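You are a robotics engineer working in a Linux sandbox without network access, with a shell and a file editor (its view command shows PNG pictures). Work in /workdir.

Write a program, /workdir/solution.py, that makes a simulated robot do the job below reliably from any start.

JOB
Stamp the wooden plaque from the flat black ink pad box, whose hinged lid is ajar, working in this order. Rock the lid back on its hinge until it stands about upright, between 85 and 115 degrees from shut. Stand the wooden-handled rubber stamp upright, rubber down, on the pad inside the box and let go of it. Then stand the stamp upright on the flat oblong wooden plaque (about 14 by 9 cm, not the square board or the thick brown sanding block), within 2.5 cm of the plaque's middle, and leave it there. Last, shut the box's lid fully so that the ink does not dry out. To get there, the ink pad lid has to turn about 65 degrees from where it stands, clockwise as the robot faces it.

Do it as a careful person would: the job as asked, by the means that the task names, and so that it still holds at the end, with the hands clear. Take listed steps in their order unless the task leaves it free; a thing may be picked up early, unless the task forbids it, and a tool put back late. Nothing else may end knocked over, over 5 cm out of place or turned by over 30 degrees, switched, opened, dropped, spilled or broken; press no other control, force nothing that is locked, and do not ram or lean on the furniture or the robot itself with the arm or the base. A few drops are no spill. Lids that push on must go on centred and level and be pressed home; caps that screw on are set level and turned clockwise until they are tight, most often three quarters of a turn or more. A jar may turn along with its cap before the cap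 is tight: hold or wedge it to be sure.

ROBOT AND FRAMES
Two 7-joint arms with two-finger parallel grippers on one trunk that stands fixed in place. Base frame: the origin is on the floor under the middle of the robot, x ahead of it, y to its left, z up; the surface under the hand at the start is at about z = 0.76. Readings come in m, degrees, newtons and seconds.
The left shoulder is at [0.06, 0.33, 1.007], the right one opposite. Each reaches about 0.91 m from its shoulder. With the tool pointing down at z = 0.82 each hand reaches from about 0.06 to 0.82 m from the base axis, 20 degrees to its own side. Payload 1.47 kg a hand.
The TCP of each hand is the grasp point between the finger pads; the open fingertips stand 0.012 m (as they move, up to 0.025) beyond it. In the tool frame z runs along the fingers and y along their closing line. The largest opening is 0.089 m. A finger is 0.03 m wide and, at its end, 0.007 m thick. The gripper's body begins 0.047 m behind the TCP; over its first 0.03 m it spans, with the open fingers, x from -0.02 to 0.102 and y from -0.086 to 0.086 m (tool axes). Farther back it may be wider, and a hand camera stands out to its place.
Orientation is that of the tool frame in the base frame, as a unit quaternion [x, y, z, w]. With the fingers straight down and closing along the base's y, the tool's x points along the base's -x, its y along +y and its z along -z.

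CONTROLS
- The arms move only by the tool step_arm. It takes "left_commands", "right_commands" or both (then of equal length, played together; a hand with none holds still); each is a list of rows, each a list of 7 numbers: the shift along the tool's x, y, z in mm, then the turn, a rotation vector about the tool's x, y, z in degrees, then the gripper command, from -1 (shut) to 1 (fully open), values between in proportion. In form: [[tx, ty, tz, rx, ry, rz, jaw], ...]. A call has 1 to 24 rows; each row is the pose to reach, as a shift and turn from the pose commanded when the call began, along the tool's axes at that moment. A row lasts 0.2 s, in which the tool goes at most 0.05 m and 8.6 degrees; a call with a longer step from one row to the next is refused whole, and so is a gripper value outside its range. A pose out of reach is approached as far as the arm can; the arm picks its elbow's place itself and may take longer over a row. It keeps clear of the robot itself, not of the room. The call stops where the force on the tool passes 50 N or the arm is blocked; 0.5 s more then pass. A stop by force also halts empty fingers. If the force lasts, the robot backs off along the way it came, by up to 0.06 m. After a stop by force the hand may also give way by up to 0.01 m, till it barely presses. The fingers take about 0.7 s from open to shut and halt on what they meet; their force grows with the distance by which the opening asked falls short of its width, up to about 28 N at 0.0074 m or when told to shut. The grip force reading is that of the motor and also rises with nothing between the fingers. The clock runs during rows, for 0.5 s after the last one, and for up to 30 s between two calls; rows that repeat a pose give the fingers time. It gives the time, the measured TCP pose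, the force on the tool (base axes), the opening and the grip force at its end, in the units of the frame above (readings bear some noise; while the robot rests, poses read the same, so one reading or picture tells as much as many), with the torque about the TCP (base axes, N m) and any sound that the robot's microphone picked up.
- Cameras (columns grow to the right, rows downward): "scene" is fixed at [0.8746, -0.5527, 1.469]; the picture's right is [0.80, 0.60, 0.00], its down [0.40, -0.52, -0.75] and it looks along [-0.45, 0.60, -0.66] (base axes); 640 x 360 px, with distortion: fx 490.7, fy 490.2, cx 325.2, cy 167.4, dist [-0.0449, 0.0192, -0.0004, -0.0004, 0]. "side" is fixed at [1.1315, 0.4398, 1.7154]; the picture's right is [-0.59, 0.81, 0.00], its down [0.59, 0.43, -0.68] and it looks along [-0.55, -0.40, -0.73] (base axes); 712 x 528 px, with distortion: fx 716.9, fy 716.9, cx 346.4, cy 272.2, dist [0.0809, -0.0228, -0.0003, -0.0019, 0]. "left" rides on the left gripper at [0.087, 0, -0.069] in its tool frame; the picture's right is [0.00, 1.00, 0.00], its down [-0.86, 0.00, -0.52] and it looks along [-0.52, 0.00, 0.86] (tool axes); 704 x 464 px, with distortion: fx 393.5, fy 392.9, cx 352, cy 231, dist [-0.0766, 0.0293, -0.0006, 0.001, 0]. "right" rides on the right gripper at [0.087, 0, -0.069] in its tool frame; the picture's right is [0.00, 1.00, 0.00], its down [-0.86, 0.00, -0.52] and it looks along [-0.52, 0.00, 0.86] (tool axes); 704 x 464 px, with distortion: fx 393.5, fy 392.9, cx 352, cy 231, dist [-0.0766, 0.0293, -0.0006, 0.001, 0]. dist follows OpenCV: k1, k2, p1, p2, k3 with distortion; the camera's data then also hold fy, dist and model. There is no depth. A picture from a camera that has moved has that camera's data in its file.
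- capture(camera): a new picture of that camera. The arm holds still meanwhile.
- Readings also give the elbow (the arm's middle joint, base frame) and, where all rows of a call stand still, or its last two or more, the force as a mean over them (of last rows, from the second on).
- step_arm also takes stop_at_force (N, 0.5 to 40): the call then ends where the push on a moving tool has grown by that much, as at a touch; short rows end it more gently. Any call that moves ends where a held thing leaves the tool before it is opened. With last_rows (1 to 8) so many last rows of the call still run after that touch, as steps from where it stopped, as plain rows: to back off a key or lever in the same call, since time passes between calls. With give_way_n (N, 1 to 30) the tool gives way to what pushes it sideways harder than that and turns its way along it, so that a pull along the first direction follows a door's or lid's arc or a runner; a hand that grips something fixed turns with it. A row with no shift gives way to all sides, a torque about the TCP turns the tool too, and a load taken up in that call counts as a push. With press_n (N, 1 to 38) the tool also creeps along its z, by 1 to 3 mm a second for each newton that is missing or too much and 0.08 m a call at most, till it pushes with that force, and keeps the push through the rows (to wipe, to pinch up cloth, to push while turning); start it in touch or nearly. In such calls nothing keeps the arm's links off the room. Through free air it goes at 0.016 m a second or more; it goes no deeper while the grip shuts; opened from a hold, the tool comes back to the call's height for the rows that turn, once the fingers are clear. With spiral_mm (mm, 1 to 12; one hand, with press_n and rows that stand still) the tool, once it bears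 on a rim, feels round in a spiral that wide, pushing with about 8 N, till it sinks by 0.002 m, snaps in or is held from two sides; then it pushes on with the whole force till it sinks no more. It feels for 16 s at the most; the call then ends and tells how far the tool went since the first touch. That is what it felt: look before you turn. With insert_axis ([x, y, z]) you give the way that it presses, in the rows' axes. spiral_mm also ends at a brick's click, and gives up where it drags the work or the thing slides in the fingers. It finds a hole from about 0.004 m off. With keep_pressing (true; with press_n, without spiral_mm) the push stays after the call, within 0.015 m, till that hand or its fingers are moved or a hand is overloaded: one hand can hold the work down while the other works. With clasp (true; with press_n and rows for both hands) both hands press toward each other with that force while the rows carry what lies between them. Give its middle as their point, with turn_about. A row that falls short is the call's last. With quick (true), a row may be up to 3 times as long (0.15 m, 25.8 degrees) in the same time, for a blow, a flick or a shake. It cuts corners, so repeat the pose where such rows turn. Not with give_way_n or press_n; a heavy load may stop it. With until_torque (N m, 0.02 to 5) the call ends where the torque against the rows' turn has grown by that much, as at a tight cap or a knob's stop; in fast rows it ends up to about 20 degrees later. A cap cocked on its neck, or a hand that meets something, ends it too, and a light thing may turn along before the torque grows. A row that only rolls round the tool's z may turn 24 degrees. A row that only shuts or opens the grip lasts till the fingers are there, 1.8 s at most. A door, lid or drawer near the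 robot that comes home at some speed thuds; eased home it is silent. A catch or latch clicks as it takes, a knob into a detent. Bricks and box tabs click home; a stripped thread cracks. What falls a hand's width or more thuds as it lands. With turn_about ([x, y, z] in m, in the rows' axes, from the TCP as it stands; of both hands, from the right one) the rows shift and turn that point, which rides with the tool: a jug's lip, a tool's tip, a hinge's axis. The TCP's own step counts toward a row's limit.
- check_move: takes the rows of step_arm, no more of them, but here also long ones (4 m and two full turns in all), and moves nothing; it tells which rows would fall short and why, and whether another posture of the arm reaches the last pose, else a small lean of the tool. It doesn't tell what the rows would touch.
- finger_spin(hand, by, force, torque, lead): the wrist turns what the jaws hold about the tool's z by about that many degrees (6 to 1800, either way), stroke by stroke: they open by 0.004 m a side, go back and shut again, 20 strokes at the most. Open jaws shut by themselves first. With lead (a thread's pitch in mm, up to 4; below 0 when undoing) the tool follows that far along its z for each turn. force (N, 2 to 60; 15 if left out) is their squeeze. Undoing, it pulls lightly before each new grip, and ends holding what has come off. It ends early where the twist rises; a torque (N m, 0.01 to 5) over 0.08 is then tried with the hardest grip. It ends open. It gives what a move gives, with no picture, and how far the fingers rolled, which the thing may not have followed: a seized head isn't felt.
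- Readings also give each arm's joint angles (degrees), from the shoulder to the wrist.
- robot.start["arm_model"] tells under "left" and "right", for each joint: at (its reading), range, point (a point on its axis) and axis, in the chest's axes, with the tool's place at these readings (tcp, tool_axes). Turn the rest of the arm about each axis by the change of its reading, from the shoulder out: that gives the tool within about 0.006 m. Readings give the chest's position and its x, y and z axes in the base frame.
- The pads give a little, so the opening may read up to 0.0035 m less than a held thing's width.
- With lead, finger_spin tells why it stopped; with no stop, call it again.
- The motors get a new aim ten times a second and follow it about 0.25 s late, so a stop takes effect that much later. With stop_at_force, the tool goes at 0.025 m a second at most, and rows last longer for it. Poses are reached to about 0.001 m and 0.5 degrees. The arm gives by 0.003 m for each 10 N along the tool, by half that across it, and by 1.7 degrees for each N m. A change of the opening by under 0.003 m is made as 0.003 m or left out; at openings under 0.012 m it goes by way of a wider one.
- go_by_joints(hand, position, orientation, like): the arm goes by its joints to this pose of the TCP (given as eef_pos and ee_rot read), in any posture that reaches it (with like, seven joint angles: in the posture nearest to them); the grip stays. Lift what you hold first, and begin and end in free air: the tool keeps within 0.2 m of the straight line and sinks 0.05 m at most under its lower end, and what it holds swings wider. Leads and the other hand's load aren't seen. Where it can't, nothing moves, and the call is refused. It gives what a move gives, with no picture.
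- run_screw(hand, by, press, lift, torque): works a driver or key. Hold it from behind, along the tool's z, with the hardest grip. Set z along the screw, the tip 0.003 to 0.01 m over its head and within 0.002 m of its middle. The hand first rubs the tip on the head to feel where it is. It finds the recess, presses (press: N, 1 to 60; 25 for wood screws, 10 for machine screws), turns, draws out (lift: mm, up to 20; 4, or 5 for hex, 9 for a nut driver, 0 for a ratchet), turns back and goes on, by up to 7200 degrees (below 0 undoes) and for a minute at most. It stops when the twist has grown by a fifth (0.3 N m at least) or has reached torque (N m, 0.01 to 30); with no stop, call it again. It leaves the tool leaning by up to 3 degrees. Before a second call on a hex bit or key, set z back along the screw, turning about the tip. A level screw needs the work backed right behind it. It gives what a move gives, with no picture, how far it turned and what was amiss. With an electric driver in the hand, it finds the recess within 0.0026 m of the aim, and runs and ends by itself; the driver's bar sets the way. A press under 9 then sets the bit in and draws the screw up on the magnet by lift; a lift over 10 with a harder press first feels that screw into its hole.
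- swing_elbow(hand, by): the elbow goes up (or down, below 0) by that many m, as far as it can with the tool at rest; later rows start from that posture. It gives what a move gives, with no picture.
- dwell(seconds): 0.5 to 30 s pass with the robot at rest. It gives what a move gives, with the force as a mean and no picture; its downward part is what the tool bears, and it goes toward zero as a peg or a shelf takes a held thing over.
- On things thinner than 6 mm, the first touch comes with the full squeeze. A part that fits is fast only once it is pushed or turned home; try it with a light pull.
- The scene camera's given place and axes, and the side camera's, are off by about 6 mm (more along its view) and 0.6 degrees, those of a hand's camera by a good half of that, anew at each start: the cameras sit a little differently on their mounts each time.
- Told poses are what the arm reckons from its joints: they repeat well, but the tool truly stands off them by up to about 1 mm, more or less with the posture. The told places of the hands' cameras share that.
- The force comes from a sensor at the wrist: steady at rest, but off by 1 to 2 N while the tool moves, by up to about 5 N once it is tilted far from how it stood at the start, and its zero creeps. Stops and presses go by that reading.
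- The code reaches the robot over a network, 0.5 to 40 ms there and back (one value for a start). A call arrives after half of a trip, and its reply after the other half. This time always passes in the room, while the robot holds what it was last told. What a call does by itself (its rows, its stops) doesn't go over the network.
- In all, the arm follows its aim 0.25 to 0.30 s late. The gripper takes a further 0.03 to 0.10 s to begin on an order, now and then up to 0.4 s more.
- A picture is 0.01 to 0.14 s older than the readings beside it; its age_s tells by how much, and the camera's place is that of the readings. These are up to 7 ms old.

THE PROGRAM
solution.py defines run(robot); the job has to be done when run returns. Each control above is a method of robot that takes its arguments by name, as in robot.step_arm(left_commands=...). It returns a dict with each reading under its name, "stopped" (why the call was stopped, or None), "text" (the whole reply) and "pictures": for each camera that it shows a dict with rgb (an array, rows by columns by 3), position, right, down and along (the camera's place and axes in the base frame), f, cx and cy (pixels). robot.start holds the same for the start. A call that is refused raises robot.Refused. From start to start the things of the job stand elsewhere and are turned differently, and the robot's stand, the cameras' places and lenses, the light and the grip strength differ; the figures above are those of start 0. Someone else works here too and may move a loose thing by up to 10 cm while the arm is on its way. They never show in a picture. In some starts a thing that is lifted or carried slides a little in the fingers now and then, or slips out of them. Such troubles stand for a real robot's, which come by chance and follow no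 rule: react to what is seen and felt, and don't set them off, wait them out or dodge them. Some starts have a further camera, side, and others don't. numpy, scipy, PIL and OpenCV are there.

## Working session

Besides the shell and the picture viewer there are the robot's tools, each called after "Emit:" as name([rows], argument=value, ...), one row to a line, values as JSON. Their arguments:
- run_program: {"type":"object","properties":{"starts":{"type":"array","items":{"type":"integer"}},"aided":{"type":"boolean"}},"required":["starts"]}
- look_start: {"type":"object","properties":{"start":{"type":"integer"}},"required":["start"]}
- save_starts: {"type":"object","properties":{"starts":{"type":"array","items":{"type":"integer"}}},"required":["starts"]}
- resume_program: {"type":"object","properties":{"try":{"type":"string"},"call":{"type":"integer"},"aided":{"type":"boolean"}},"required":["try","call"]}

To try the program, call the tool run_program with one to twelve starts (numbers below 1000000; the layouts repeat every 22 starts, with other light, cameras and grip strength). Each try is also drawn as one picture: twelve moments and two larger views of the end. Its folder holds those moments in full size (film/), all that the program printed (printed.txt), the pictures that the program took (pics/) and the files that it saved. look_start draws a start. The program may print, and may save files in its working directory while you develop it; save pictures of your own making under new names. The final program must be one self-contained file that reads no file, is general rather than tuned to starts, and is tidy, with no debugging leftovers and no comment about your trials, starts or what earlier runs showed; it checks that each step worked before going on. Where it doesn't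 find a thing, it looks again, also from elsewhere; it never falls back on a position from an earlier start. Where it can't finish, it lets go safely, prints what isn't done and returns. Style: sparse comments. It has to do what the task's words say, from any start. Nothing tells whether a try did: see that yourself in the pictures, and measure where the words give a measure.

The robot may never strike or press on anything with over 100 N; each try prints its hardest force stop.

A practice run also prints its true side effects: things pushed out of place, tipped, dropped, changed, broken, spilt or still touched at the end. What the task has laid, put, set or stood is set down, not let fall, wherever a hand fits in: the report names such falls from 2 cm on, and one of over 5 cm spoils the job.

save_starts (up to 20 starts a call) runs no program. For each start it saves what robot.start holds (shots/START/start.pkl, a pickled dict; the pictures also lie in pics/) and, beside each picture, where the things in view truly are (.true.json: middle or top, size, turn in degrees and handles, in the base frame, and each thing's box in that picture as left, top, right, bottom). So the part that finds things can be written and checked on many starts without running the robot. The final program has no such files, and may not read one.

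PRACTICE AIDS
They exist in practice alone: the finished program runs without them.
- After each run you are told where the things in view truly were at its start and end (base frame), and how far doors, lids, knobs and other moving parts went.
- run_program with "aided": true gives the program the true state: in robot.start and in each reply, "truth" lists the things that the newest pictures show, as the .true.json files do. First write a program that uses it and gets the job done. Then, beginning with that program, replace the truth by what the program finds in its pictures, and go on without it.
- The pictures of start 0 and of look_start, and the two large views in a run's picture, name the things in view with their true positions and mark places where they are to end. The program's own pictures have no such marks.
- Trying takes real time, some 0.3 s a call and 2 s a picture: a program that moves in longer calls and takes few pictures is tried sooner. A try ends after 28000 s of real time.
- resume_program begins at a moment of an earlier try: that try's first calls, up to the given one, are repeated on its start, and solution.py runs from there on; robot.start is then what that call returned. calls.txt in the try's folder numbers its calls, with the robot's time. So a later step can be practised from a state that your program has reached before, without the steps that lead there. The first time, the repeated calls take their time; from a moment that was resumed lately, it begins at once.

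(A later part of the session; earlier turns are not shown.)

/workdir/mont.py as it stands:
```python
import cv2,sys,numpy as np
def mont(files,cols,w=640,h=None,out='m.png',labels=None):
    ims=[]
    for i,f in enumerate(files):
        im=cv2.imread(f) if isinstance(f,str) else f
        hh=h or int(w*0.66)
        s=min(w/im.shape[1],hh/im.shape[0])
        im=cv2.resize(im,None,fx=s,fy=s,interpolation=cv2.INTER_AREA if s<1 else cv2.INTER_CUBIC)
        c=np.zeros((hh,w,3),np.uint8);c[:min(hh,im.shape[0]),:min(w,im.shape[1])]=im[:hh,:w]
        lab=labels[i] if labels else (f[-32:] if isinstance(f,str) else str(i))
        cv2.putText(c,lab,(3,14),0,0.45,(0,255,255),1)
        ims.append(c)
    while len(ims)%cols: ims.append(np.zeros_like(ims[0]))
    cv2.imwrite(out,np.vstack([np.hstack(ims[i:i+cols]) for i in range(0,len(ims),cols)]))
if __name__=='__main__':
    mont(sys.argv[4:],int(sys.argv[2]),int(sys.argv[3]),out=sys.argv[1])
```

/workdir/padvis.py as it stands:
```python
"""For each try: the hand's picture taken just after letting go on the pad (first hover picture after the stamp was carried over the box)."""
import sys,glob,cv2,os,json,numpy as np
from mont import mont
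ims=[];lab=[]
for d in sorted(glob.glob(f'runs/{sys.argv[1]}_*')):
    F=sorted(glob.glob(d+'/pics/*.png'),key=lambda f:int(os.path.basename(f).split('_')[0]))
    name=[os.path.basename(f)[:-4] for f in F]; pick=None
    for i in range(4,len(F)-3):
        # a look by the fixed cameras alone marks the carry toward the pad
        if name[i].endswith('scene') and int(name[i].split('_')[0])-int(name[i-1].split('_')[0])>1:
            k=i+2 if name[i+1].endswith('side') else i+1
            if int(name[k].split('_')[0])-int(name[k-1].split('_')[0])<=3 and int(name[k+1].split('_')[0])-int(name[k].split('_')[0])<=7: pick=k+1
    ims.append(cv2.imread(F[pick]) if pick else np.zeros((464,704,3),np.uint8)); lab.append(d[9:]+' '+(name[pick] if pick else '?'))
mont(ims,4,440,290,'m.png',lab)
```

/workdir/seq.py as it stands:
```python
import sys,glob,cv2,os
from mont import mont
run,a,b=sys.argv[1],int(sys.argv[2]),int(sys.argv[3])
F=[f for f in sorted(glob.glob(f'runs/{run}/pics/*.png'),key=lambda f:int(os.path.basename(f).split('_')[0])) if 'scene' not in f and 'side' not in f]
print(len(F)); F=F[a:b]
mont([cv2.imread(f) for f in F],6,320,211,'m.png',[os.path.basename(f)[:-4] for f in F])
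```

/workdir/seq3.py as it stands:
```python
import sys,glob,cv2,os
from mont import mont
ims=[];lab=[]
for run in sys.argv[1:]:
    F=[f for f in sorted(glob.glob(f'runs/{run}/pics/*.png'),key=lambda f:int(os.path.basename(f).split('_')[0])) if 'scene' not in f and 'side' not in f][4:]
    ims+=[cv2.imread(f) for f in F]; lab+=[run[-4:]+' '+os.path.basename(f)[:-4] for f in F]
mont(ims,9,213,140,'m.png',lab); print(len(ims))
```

Emit:
run_program(starts=[1024,1025,1026,1027,1028,1029,1030,1031,1032,1033], aided=false)

```text
start 1024: the program ran to its end; ended at 357 s after 170 calls; force stops 0; side effects: none; picture: runs/025_start1024/film.png
truly, at the start (base frame, m): ink pad lid middle [0.601, -0.235, 0.797], turned to 34.8 degrees (shut 0.0, open 180.0); rubber stamp middle [0.575, 0.216, 0.794], turned -90.0 degrees; ink pad middle [0.593, -0.234, 0.767], turned -99.0 degrees; wooden plaque top [0.75, 0.07, 0.774], turned 0.0 degrees; paint brush middle [0.5, -0.4, 0.767], turned 0.0 degrees; square base board middle [0.5, -0.5, 0.766], turned 0.0 degrees; small wooden block middle [0.7, 0.19, 0.765], turned -12.0 degrees; wooden plaque middle [0.75, 0.07, 0.767], turned 0.0 degrees; index card middle [0.735, -0.356, 0.76], turned 0.0 degrees; spring clamp middle [0.732, -0.454, 0.773], turned 21.0 degrees; small wooden block middle [0.738, 0.225, 0.765], turned 8.0 degrees; stir stick middle [0.738, -0.278, 0.761], turned 14.0 degrees; small wooden block middle [0.705, 0.295, 0.765], turned 80.0 degrees; small wooden block middle [0.795, 0.185, 0.765], turned 30.0 degrees; wooden finial middle [0.79, 0.29, 0.785], turned 0.0 degrees
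truly, at the end (base frame, m): ink pad lid middle [0.593, -0.234, 0.777], turned to -0.0 degrees (shut 0.0, open 180.0); rubber stamp middle [0.75, 0.07, 0.808], turned -31.0 degrees; ink pad middle [0.594, -0.234, 0.767], turned -99.0 degrees; wooden plaque top [0.75, 0.07, 0.774], turned 0.0 degrees; square base board middle [0.5, -0.5, 0.766], turned 0.0 degrees; wooden slat middle [0.55, 0.669, 0.773], turned 101.0 degrees; paint brush middle [0.5, -0.4, 0.767], turned 0.0 degrees; spring clamp middle [0.732, -0.454, 0.773], turned 21.0 degrees; pencil middle [0.75, -0.58, 0.764], turned 12.0 degrees; index card middle [0.735, -0.356, 0.76], turned 0.0 degrees
truly, parts that move: ink pad lid turns from 0 (shut) to 180 (open) degrees: 34.8 at the start, -0 to 98.9 on the way, -0 at the end; battery candle button slides from 0 (shut) to 3 (open) mm: -0 at the start, -0 to -0 on the way, -0 at the end

start 1025: the program ran to its end; ended at 271 s after 127 calls; force stops 0; side effects: none; picture: runs/025_start1025/film.png
truly, at the start (base frame, m): ink pad lid middle [0.484, -0.396, 0.797], turned to 34.8 degrees (shut 0.0, open 180.0); rubber stamp middle [0.569, 0.114, 0.794], turned -90.0 degrees; ink pad middle [0.477, -0.399, 0.767], turned -66.0 degrees; wooden plaque top [0.7, -0.08, 0.774], turned 0.0 degrees; paint brush middle [0.45, -0.55, 0.767], turned 0.0 degrees; square base board middle [0.45, -0.65, 0.766], turned 0.0 degrees; small wooden block middle [0.65, 0.04, 0.765], turned -12.0 degrees; wooden plaque middle [0.7, -0.08, 0.767], turned 0.0 degrees; small wooden block middle [0.688, 0.075, 0.765], turned 8.0 degrees; small wooden block middle [0.655, 0.145, 0.765], turned 80.0 degrees; small wooden block middle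 [0.745, 0.035, 0.765], turned 30.0 degrees; spring clamp middle [0.682, -0.604, 0.773], turned 21.0 degrees; index card middle [0.685, -0.506, 0.76], turned 0.0 degrees; wooden finial middle [0.74, 0.14, 0.785], turned 0.0 degrees; stir stick middle [0.688, -0.428, 0.761], turned 14.0 degrees; battery candle button middle [0.826, 0.0, 0.778], slid to -0.0 (shut 0.0, open 0.003)
truly, at the end (base frame, m): ink pad lid middle [0.478, -0.4, 0.777], turned to -0.0 degrees (shut 0.0, open 180.0); rubber stamp middle [0.7, -0.08, 0.808], turned -30.0 degrees; ink pad middle [0.479, -0.4, 0.767], turned -65.0 degrees; wooden plaque top [0.7, -0.08, 0.774], turned 0.0 degrees; adhesive tube cap middle [0.387, 0.547, 0.779], turned -9.0 degrees; paint brush middle [0.45, -0.55, 0.767], turned 0.0 degrees; wooden slat middle [0.5, 0.519, 0.773], turned 101.0 degrees; craft adhesive tube middle [0.396, 0.609, 0.771], turned -9.0 degrees; square base board middle [0.45, -0.65, 0.766], turned 0.0 degrees; candle holder middle [0.649, 0.473, 0.822], turned 0.0 degrees; round glass plate middle [0.651, 0.47, 0.762], turned 0.0 degrees; wooden slat middle [0.671, 0.637, 0.773], turned -5.0 degrees; spring clamp middle [0.682, -0.604, 0.773], turned 21.0 degrees; wooden slat middle [0.685, 0.615, 0.773], turned -5.0 degrees; index card middle [0.685, -0.506, 0.76], turned 0.0 degrees; stir stick middle [0.688, -0.428, 0.761], turned 14.0 degrees
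truly, parts that move: ink pad lid turns from 0 (shut) to 180 (open) degrees: 34.8 at the start, -0 to 99 on the way, -0 at the end; battery candle button slides from 0 (shut) to 3 (open) mm: -0 at the start, -0 to -0 on the way, -0 at the end

start 1026: the program ran to its end; ended at 271 s after 131 calls; force stops 0; side effects: none; picture: runs/025_start1026/film.png
truly, at the start (base frame, m): ink pad lid middle [0.456, 0.016, 0.797], turned to 34.8 degrees (shut 0.0, open 180.0); rubber stamp middle [0.643, 0.176, 0.794], turned -90.0 degrees; ink pad middle [0.457, 0.024, 0.767], turned 176.0 degrees; wooden plaque top [0.75, 0.02, 0.774], turned 0.0 degrees; stir stick middle [0.738, -0.328, 0.761], turned 14.0 degrees; index card middle [0.735, -0.406, 0.76], turned 0.0 degrees; paint brush middle [0.5, -0.45, 0.767], turned 0.0 degrees; lid middle [0.895, -0.17, 0.832], turned -90.0 degrees; chalk paint jar middle [0.895, -0.17, 0.798], turned -90.0 degrees; spring clamp middle [0.732, -0.504, 0.773], turned 21.0 degrees; wooden plaque middle [0.75, 0.02, 0.767], turned 0.0 degrees; paint cup middle [0.918, -0.275, 0.78], turned 0.0 degrees; square base board middle [0.5, -0.55, 0.766], turned 0.0 degrees; small wooden block middle [0.705, 0.245, 0.765], turned 80.0 degrees; small wooden block middle [0.7, 0.14, 0.765], turned -12.0 degrees; sanding block middle [0.898, -0.035, 0.775], turned 64.0 degrees
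truly, at the end (base frame, m): ink pad lid middle [0.456, 0.025, 0.777], turned to -0.0 degrees (shut 0.0, open 180.0); rubber stamp middle [0.749, 0.019, 0.808], turned -150.0 degrees; ink pad middle [0.456, 0.023, 0.767], turned 176.0 degrees; wooden plaque top [0.75, 0.02, 0.774], turned 0.0 degrees; adhesive tube cap middle [0.437, 0.647, 0.779], turned -9.0 degrees; square base board middle [0.5, -0.55, 0.766], turned 0.0 degrees; wooden slat middle [0.55, 0.619, 0.773], turned 101.0 degrees; paint brush middle [0.5, -0.45, 0.767], turned 0.0 degrees; craft adhesive tube middle [0.446, 0.709, 0.771], turned -9.0 degrees; candle holder middle [0.699, 0.573, 0.822], turned 0.0 degrees; round glass plate middle [0.701, 0.57, 0.762], turned 0.0 degrees; spring clamp middle [0.732, -0.504, 0.773], turned 21.0 degrees; pencil middle [0.75, -0.63, 0.764], turned 12.0 degrees; wooden slat middle [0.735, 0.715, 0.773], turned -5.0 degrees; wooden slat middle [0.721, 0.737, 0.773], turned -5.0 degrees; index card middle [0.735, -0.406, 0.76], turned 0.0 degrees
truly, parts that move: ink pad lid turns from 0 (shut) to 180 (open) degrees: 34.8 at the start, -0 to 99.1 on the way, -0 at the end; battery candle button slides from 0 (shut) to 3 (open) mm: -0 at the start, -0 to -0 on the way, -0 at the end

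start 1027: the program ran to its end; ended at 280 s after 127 calls; force stops 0; side effects: none; picture: runs/025_start1027/film.png
truly, at the start (base frame, m): ink pad lid middle [0.509, 0.092, 0.797], turned to 34.8 degrees (shut 0.0, open 180.0); rubber stamp middle [0.663, 0.17, 0.794], turned -90.0 degrees; ink pad middle [0.517, 0.089, 0.767], turned 74.0 degrees; wooden plaque top [0.8, 0.02, 0.774], turned 0.0 degrees; small wooden block middle [0.755, 0.245, 0.765], turned 80.0 degrees
truly, at the end (base frame, m): ink pad lid middle [0.517, 0.09, 0.777], turned to -0.0 degrees (shut 0.0, open 180.0); rubber stamp middle [0.799, 0.019, 0.808], turned -121.0 degrees; ink pad middle [0.516, 0.09, 0.767], turned 74.0 degrees; wooden plaque top [0.8, 0.02, 0.774], turned 0.0 degrees; adhesive tube cap middle [0.487, 0.647, 0.779], turned -9.0 degrees; square base board middle [0.55, -0.55, 0.766], turned 0.0 degrees; paint brush middle [0.55, -0.45, 0.767], turned 0.0 degrees; wooden slat middle [0.6, 0.619, 0.773], turned 101.0 degrees; craft adhesive tube middle [0.496, 0.709, 0.771], turned -9.0 degrees; candle holder middle [0.749, 0.573, 0.822], turned 0.0 degrees; round glass plate middle [0.751, 0.57, 0.762], turned 0.0 degrees
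truly, parts that move: ink pad lid turns from 0 (shut) to 180 (open) degrees: 34.8 at the start, -0 to 98.6 on the way, -0 at the end; battery candle button slides from 0 (shut) to 3 (open) mm: -0 at the start, -0 to -0 on the way, -0 at the end

start 1028: the program ran to its end; ended at 275 s after 133 calls; force stops 0; side effects: none; picture: runs/025_start1028/film.png
truly, at the start (base frame, m): ink pad lid middle [0.627, -0.028, 0.797], turned to 34.8 degrees (shut 0.0, open 180.0); rubber stamp middle [0.667, 0.184, 0.794], turned -90.0 degrees; ink pad middle [0.626, -0.02, 0.767], turned -173.0 degrees; wooden plaque top [0.8, 0.02, 0.774], turned 0.0 degrees; paint brush middle [0.55, -0.45, 0.767], turned 0.0 degrees; small wooden block middle [0.755, 0.245, 0.765], turned 80.0 degrees; small wooden block middle [0.75, 0.14, 0.765], turned -12.0 degrees; small wooden block middle [0.788, 0.175, 0.765], turned 8.0 degrees; wooden finial middle [0.84, 0.24, 0.785], turned 0.0 degrees; square base board middle [0.55, -0.55, 0.766], turned 0.0 degrees; stir stick middle [0.788, -0.328, 0.761], turned 14.0 degrees; wooden plaque middle [0.8, 0.02, 0.767], turned 0.0 degrees; small wooden block middle [0.845, 0.135, 0.765], turned 30.0 degrees; index card middle [0.785, -0.406, 0.76], turned 0.0 degrees
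truly, at the end (base frame, m): ink pad lid middle [0.626, -0.02, 0.777], turned to -0.0 degrees (shut 0.0, open 180.0); rubber stamp middle [0.799, 0.02, 0.808], turned -135.0 degrees; ink pad middle [0.626, -0.021, 0.767], turned -173.0 degrees; wooden plaque top [0.8, 0.02, 0.774], turned 0.0 degrees; adhesive tube cap middle [0.487, 0.647, 0.779], turned -9.0 degrees; square base board middle [0.55, -0.55, 0.766], turned 0.0 degrees; paint brush middle [0.55, -0.45, 0.767], turned 0.0 degrees; craft adhesive tube middle [0.496, 0.709, 0.771], turned -9.0 degrees; wooden slat middle [0.6, 0.619, 0.773], turned 101.0 degrees; candle holder middle [0.749, 0.573, 0.822], turned 0.0 degrees; round glass plate middle [0.751, 0.57, 0.762], turned 0.0 degrees; spring clamp middle [0.782, -0.504, 0.773], turned 21.0 degrees
truly, parts that move: ink pad lid turns from 0 (shut) to 180 (open) degrees: 34.8 at the start, -0 to 98.3 on the way, -0 at the end; battery candle button slides from 0 (shut) to 3 (open) mm: -0 at the start, -0 to -0 on the way, -0 at the end

start 1029: the program ran to its end; ended at 377 s after 196 calls; force stops 0; side effects: none; picture: runs/025_start1029/film.png
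truly, at the start (base frame, m): ink pad lid middle [0.674, -0.279, 0.797], turned to 34.8 degrees (shut 0.0, open 180.0); rubber stamp middle [0.49, 0.13, 0.794], turned -90.0 degrees; ink pad middle [0.671, -0.272, 0.767], turned -158.0 degrees; wooden plaque top [0.75, -0.03, 0.774], turned 0.0 degrees; paint brush middle [0.5, -0.5, 0.767], turned 0.0 degrees; stir stick middle [0.738, -0.378, 0.761], turned 14.0 degrees; square base board middle [0.5, -0.6, 0.766], turned 0.0 degrees; index card middle [0.735, -0.456, 0.76], turned 0.0 degrees; small wooden block middle [0.7, 0.09, 0.765], turned -12.0 degrees; wooden plaque middle [0.75, -0.03, 0.767], turned 0.0 degrees; small wooden block middle [0.738, 0.125, 0.765], turned 8.0 degrees; spring clamp middle [0.732, -0.554, 0.773], turned 21.0 degrees; small wooden block middle [0.705, 0.195, 0.765], turned 80.0 degrees; small wooden block middle [0.795, 0.085, 0.765], turned 30.0 degrees; wooden finial middle [0.79, 0.19, 0.785], turned 0.0 degrees; lid middle [0.895, -0.22, 0.832], turned -90.0 degrees
truly, at the end (base frame, m): ink pad lid middle [0.672, -0.273, 0.777], turned to -0.0 degrees (shut 0.0, open 180.0); rubber stamp middle [0.749, -0.028, 0.808], turned -30.0 degrees; ink pad middle [0.672, -0.274, 0.767], turned -158.0 degrees; wooden plaque top [0.75, -0.03, 0.774], turned 0.0 degrees; adhesive tube cap middle [0.437, 0.597, 0.779], turned -9.0 degrees; square base board middle [0.5, -0.6, 0.766], turned 0.0 degrees; paint brush middle [0.5, -0.5, 0.767], turned 0.0 degrees; wooden slat middle [0.55, 0.569, 0.773], turned 101.0 degrees; craft adhesive tube middle [0.446, 0.659, 0.771], turned -9.0 degrees; candle holder middle [0.699, 0.523, 0.822], turned 0.0 degrees; round glass plate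 middle [0.701, 0.52, 0.762], turned 0.0 degrees; spring clamp middle [0.732, -0.554, 0.773], turned 21.0 degrees; wooden slat middle [0.721, 0.687, 0.773], turned -5.0 degrees; wooden slat middle [0.735, 0.665, 0.773], turned -5.0 degrees; index card middle [0.735, -0.456, 0.76], turned 0.0 degrees; pencil middle [0.75, -0.68, 0.764], turned 12.0 degrees
truly, parts that move: ink pad lid turns from 0 (shut) to 180 (open) degrees: 34.8 at the start, -0 to 97.2 on the way, -0 at the end; battery candle button slides from 0 (shut) to 3 (open) mm: -0 at the start, -0 to -0 on the way, -0 at the end

start 1030: the program ran to its end; ended at 531 s after 285 calls; force stops 0; side effects: none; picture: runs/025_start1030/film.png
truly, at the start (base frame, m): ink pad lid middle [0.451, -0.184, 0.797], turned to 34.8 degrees (shut 0.0, open 180.0); rubber stamp middle [0.49, 0.12, 0.794], turned -90.0 degrees; ink pad middle [0.445, -0.18, 0.767], turned -127.0 degrees; wooden plaque top [0.75, -0.03, 0.774], turned 0.0 degrees; paint brush middle [0.5, -0.5, 0.767], turned 0.0 degrees; small wooden block middle [0.7, 0.09, 0.765], turned -12.0 degrees; small wooden block middle [0.705, 0.195, 0.765], turned 80.0 degrees; small wooden block middle [0.738, 0.125, 0.765], turned 8.0 degrees; square base board middle [0.5, -0.6, 0.766], turned 0.0 degrees; wooden plaque middle [0.75, -0.03, 0.767], turned 0.0 degrees; wooden finial middle [0.79, 0.19, 0.785], turned 0.0 degrees; small wooden block middle [0.795, 0.085, 0.765], turned 30.0 degrees; stir stick middle [0.738, -0.378, 0.761], turned 14.0 degrees; index card middle [0.735, -0.456, 0.76], turned 0.0 degrees
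truly, at the end (base frame, m): ink pad lid middle [0.476, -0.274, 0.777], turned to -0.0 degrees (shut 0.0, open 180.0); rubber stamp middle [0.751, -0.03, 0.808], turned 45.0 degrees; ink pad middle [0.477, -0.274, 0.767], turned -124.0 degrees; wooden plaque top [0.75, -0.03, 0.774], turned 0.0 degrees; adhesive tube cap middle [0.437, 0.597, 0.779], turned -9.0 degrees; square base board middle [0.5, -0.6, 0.766], turned 0.0 degrees; paint brush middle [0.5, -0.5, 0.767], turned 0.0 degrees; wooden slat middle [0.55, 0.569, 0.773], turned 101.0 degrees; craft adhesive tube middle [0.446, 0.659, 0.771], turned -9.0 degrees; candle holder middle [0.699, 0.523, 0.822], turned 0.0 degrees; round glass plate middle [0.701, 0.52, 0.762], turned 0.0 degrees; spring clamp middle [0.732, -0.554, 0.773], turned 21.0 degrees; wooden slat middle [0.721, 0.687, 0.773], turned -5.0 degrees; wooden slat middle [0.735, 0.665, 0.773], turned -5.0 degrees; index card middle [0.735, -0.456, 0.76], turned 0.0 degrees; pencil middle [0.75, -0.68, 0.764], turned 12.0 degrees
truly, parts that move: ink pad lid turns from 0 (shut) to 180 (open) degrees: 34.8 at the start, -0 to 98 on the way, -0 at the end; battery candle button slides from 0 (shut) to 3 (open) mm: -0 at the start, -0 to -0 on the way, -0 at the end

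start 1031: the program ran to its end; ended at 307 s after 141 calls; force stops 0; side effects: none; picture: runs/025_start1031/film.png
truly, at the start (base frame, m): ink pad lid middle [0.53, -0.243, 0.797], turned to 34.8 degrees (shut 0.0, open 180.0); rubber stamp middle [0.585, 0.219, 0.794], turned -90.0 degrees; ink pad middle [0.523, -0.246, 0.767], turned -63.0 degrees; wooden plaque top [0.75, 0.02, 0.774], turned 0.0 degrees; paint brush middle [0.5, -0.45, 0.767], turned 0.0 degrees; square base board middle [0.5, -0.55, 0.766], turned 0.0 degrees; index card middle [0.735, -0.406, 0.76], turned 0.0 degrees; spring clamp middle [0.732, -0.504, 0.773], turned 21.0 degrees; stir stick middle [0.738, -0.328, 0.761], turned 14.0 degrees; pencil middle [0.75, -0.63, 0.764], turned 12.0 degrees; small wooden block middle [0.7, 0.14, 0.765], turned -12.0 degrees
truly, at the end (base frame, m): ink pad lid middle [0.524, -0.247, 0.777], turned to -0.0 degrees (shut 0.0, open 180.0); rubber stamp middle [0.747, 0.025, 0.808], turned -60.0 degrees; ink pad middle [0.525, -0.246, 0.767], turned -63.0 degrees; wooden plaque top [0.75, 0.02, 0.774], turned 0.0 degrees; square base board middle [0.5, -0.55, 0.766], turned 0.0 degrees; adhesive tube cap middle [0.437, 0.647, 0.779], turned -9.0 degrees; paint brush middle [0.5, -0.45, 0.767], turned 0.0 degrees; wooden slat middle [0.55, 0.619, 0.773], turned 101.0 degrees; craft adhesive tube middle [0.446, 0.709, 0.771], turned -9.0 degrees; candle holder middle [0.699, 0.573, 0.822], turned 0.0 degrees; round glass plate middle [0.701, 0.57, 0.762], turned 0.0 degrees; spring clamp middle [0.732, -0.504, 0.773], turned 21.0 degrees; pencil middle [0.75, -0.63, 0.764], turned 12.0 degrees; index card middle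 [0.735, -0.406, 0.76], turned 0.0 degrees; wooden slat middle [0.735, 0.715, 0.773], turned -5.0 degrees; wooden slat middle [0.721, 0.737, 0.773], turned -5.0 degrees
truly, parts that move: ink pad lid turns from 0 (shut) to 180 (open) degrees: 34.8 at the start, -0 to 98.8 on the way, -0 at the end; battery candle button slides from 0 (shut) to 3 (open) mm: -0 at the start, -0 to -0 on the way, -0 at the end

start 1032: the program ran to its end; ended at 283 s after 133 calls; force stops 0; side effects: none; picture: runs/025_start1032/film.png
truly, at the start (base frame, m): ink pad lid middle [0.722, -0.235, 0.797], turned to 34.8 degrees (shut 0.0, open 180.0); rubber stamp middle [0.552, 0.122, 0.794], turned -90.0 degrees; ink pad middle [0.72, -0.243, 0.767], turned -15.0 degrees; wooden plaque top [0.8, -0.03, 0.774], turned 0.0 degrees; small wooden block middle [0.75, 0.09, 0.765], turned -12.0 degrees; small wooden block middle [0.755, 0.195, 0.765], turned 80.0 degrees; small wooden block middle [0.788, 0.125, 0.765], turned 8.0 degrees; wooden finial middle [0.84, 0.19, 0.785], turned 0.0 degrees; small wooden block middle [0.845, 0.085, 0.765], turned 30.0 degrees; wooden plaque middle [0.8, -0.03, 0.767], turned 0.0 degrees; battery candle button middle [0.926, 0.05, 0.778], slid to -0.0 (shut 0.0, open 0.003); paint brush middle [0.55, -0.5, 0.767], turned 0.0 degrees; battery candle middle [0.965, 0.05, 0.811], turned 0.0 degrees; spare glue stick middle [0.966, 0.154, 0.77], turned 94.0 degrees; spare glue stick middle [0.966, 0.168, 0.77], turned 94.0 degrees; spare glue stick middle [0.966, 0.181, 0.77], turned 94.0 degrees
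truly, at the end (base frame, m): ink pad lid middle [0.72, -0.243, 0.777], turned to -0.0 degrees (shut 0.0, open 180.0); rubber stamp middle [0.798, -0.028, 0.808], turned -60.0 degrees; ink pad middle [0.72, -0.242, 0.767], turned -15.0 degrees; wooden plaque top [0.8, -0.03, 0.774], turned 0.0 degrees; adhesive tube cap middle [0.487, 0.597, 0.779], turned -9.0 degrees; craft adhesive tube middle [0.496, 0.659, 0.771], turned -9.0 degrees; square base board middle [0.55, -0.6, 0.766], turned 0.0 degrees; paint brush middle [0.55, -0.5, 0.767], turned 0.0 degrees; wooden slat middle [0.6, 0.569, 0.773], turned 101.0 degrees; candle holder middle [0.749, 0.523, 0.822], turned 0.0 degrees; round glass plate middle [0.751, 0.52, 0.762], turned 0.0 degrees; spring clamp middle [0.782, -0.554, 0.773], turned 21.0 degrees; wooden slat middle [0.771, 0.687, 0.773], turned -5.0 degrees; wooden slat middle [0.785, 0.665, 0.773], turned -5.0 degrees; index card middle [0.785, -0.456, 0.76], turned 0.0 degrees
truly, parts that move: ink pad lid turns from 0 (shut) to 180 (open) degrees: 34.8 at the start, -0 to 99.4 on the way, -0 at the end; battery candle button slides from 0 (shut) to 3 (open) mm: -0 at the start, -0 to -0 on the way, -0 at the end

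start 1033: the program ran to its end; ended at 270 s after 127 calls; force stops 0; side effects: none; picture: runs/025_start1033/film.png
truly, at the start (base frame, m): ink pad lid middle [0.543, 0.073, 0.797], turned to 34.8 degrees (shut 0.0, open 180.0); rubber stamp middle [0.515, 0.187, 0.794], turned -90.0 degrees; ink pad middle [0.544, 0.065, 0.767], turned 4.0 degrees; wooden plaque top [0.75, 0.02, 0.774], turned 0.0 degrees; small wooden block middle [0.705, 0.245, 0.765], turned 80.0 degrees; small wooden block middle [0.7, 0.14, 0.765], turned -12.0 degrees; paint brush middle [0.5, -0.45, 0.767], turned 0.0 degrees; wooden plaque middle [0.75, 0.02, 0.767], turned 0.0 degrees; small wooden block middle [0.738, 0.175, 0.765], turned 8.0 degrees; stir stick middle [0.738, -0.328, 0.761], turned 14.0 degrees; wooden finial middle [0.79, 0.24, 0.785], turned 0.0 degrees
truly, at the end (base frame, m): ink pad lid middle [0.544, 0.065, 0.777], turned to -0.0 degrees (shut 0.0, open 180.0); rubber stamp middle [0.75, 0.021, 0.808], turned -135.0 degrees; ink pad middle [0.544, 0.066, 0.767], turned 5.0 degrees; wooden plaque top [0.75, 0.02, 0.774], turned 0.0 degrees; square base board middle [0.5, -0.55, 0.766], turned 0.0 degrees; adhesive tube cap middle [0.437, 0.647, 0.779], turned -9.0 degrees; paint brush middle [0.5, -0.45, 0.767], turned 0.0 degrees; wooden slat middle [0.55, 0.619, 0.773], turned 101.0 degrees; craft adhesive tube middle [0.446, 0.709, 0.771], turned -9.0 degrees; candle holder middle [0.699, 0.573, 0.822], turned 0.0 degrees; round glass plate middle [0.701, 0.57, 0.762], turned 0.0 degrees; spring clamp middle [0.732, -0.504, 0.773], turned 21.0 degrees; pencil middle [0.75, -0.63, 0.764], turned 12.0 degrees; wooden slat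 middle [0.735, 0.715, 0.773], turned -5.0 degrees; index card middle [0.735, -0.406, 0.76], turned 0.0 degrees; wooden slat middle [0.721, 0.737, 0.773], turned -5.0 degrees
truly, parts that move: ink pad lid turns from 0 (shut) to 180 (open) degrees: 34.8 at the start, -0 to 98.8 on the way, -0 at the end; battery candle button slides from 0 (shut) to 3 (open) mm: -0 at the start, -0 to -0 on the way, -0 at the end
```

```bash
cd /workdir && for d in runs/025_*; do echo "$d: $(cat $d/printed.txt | tr '\n' '|')"; done; python padvis.py 025 && cp m.png m_pad.png; python seq3.py 025_start1024 025_start1029 025_start1031 && cp m.png m_a.png; python seq.py 025_start1030 0 60 && cp m.png m_b.png; ls -la m_*.png
```

```text
runs/025_start1024: 
runs/025_start1025: 
runs/025_start1026: 
runs/025_start1027: 
runs/025_start1028: 
runs/025_start1029: 
runs/025_start1030: 
runs/025_start1031: 
runs/025_start1032: 
runs/025_start1033: 
91
54
-rw-r--r-- 1 agent agent 4408889 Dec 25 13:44 m_a.png
-rw-r--r-- 1 agent agent 4980917 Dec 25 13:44 m_b.png
-rw-r--r-- 1 agent agent 3832059 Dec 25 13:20 m_mid.png
-rw-r--r-- 1 agent agent 1227869 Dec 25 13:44 m_pad.png
```

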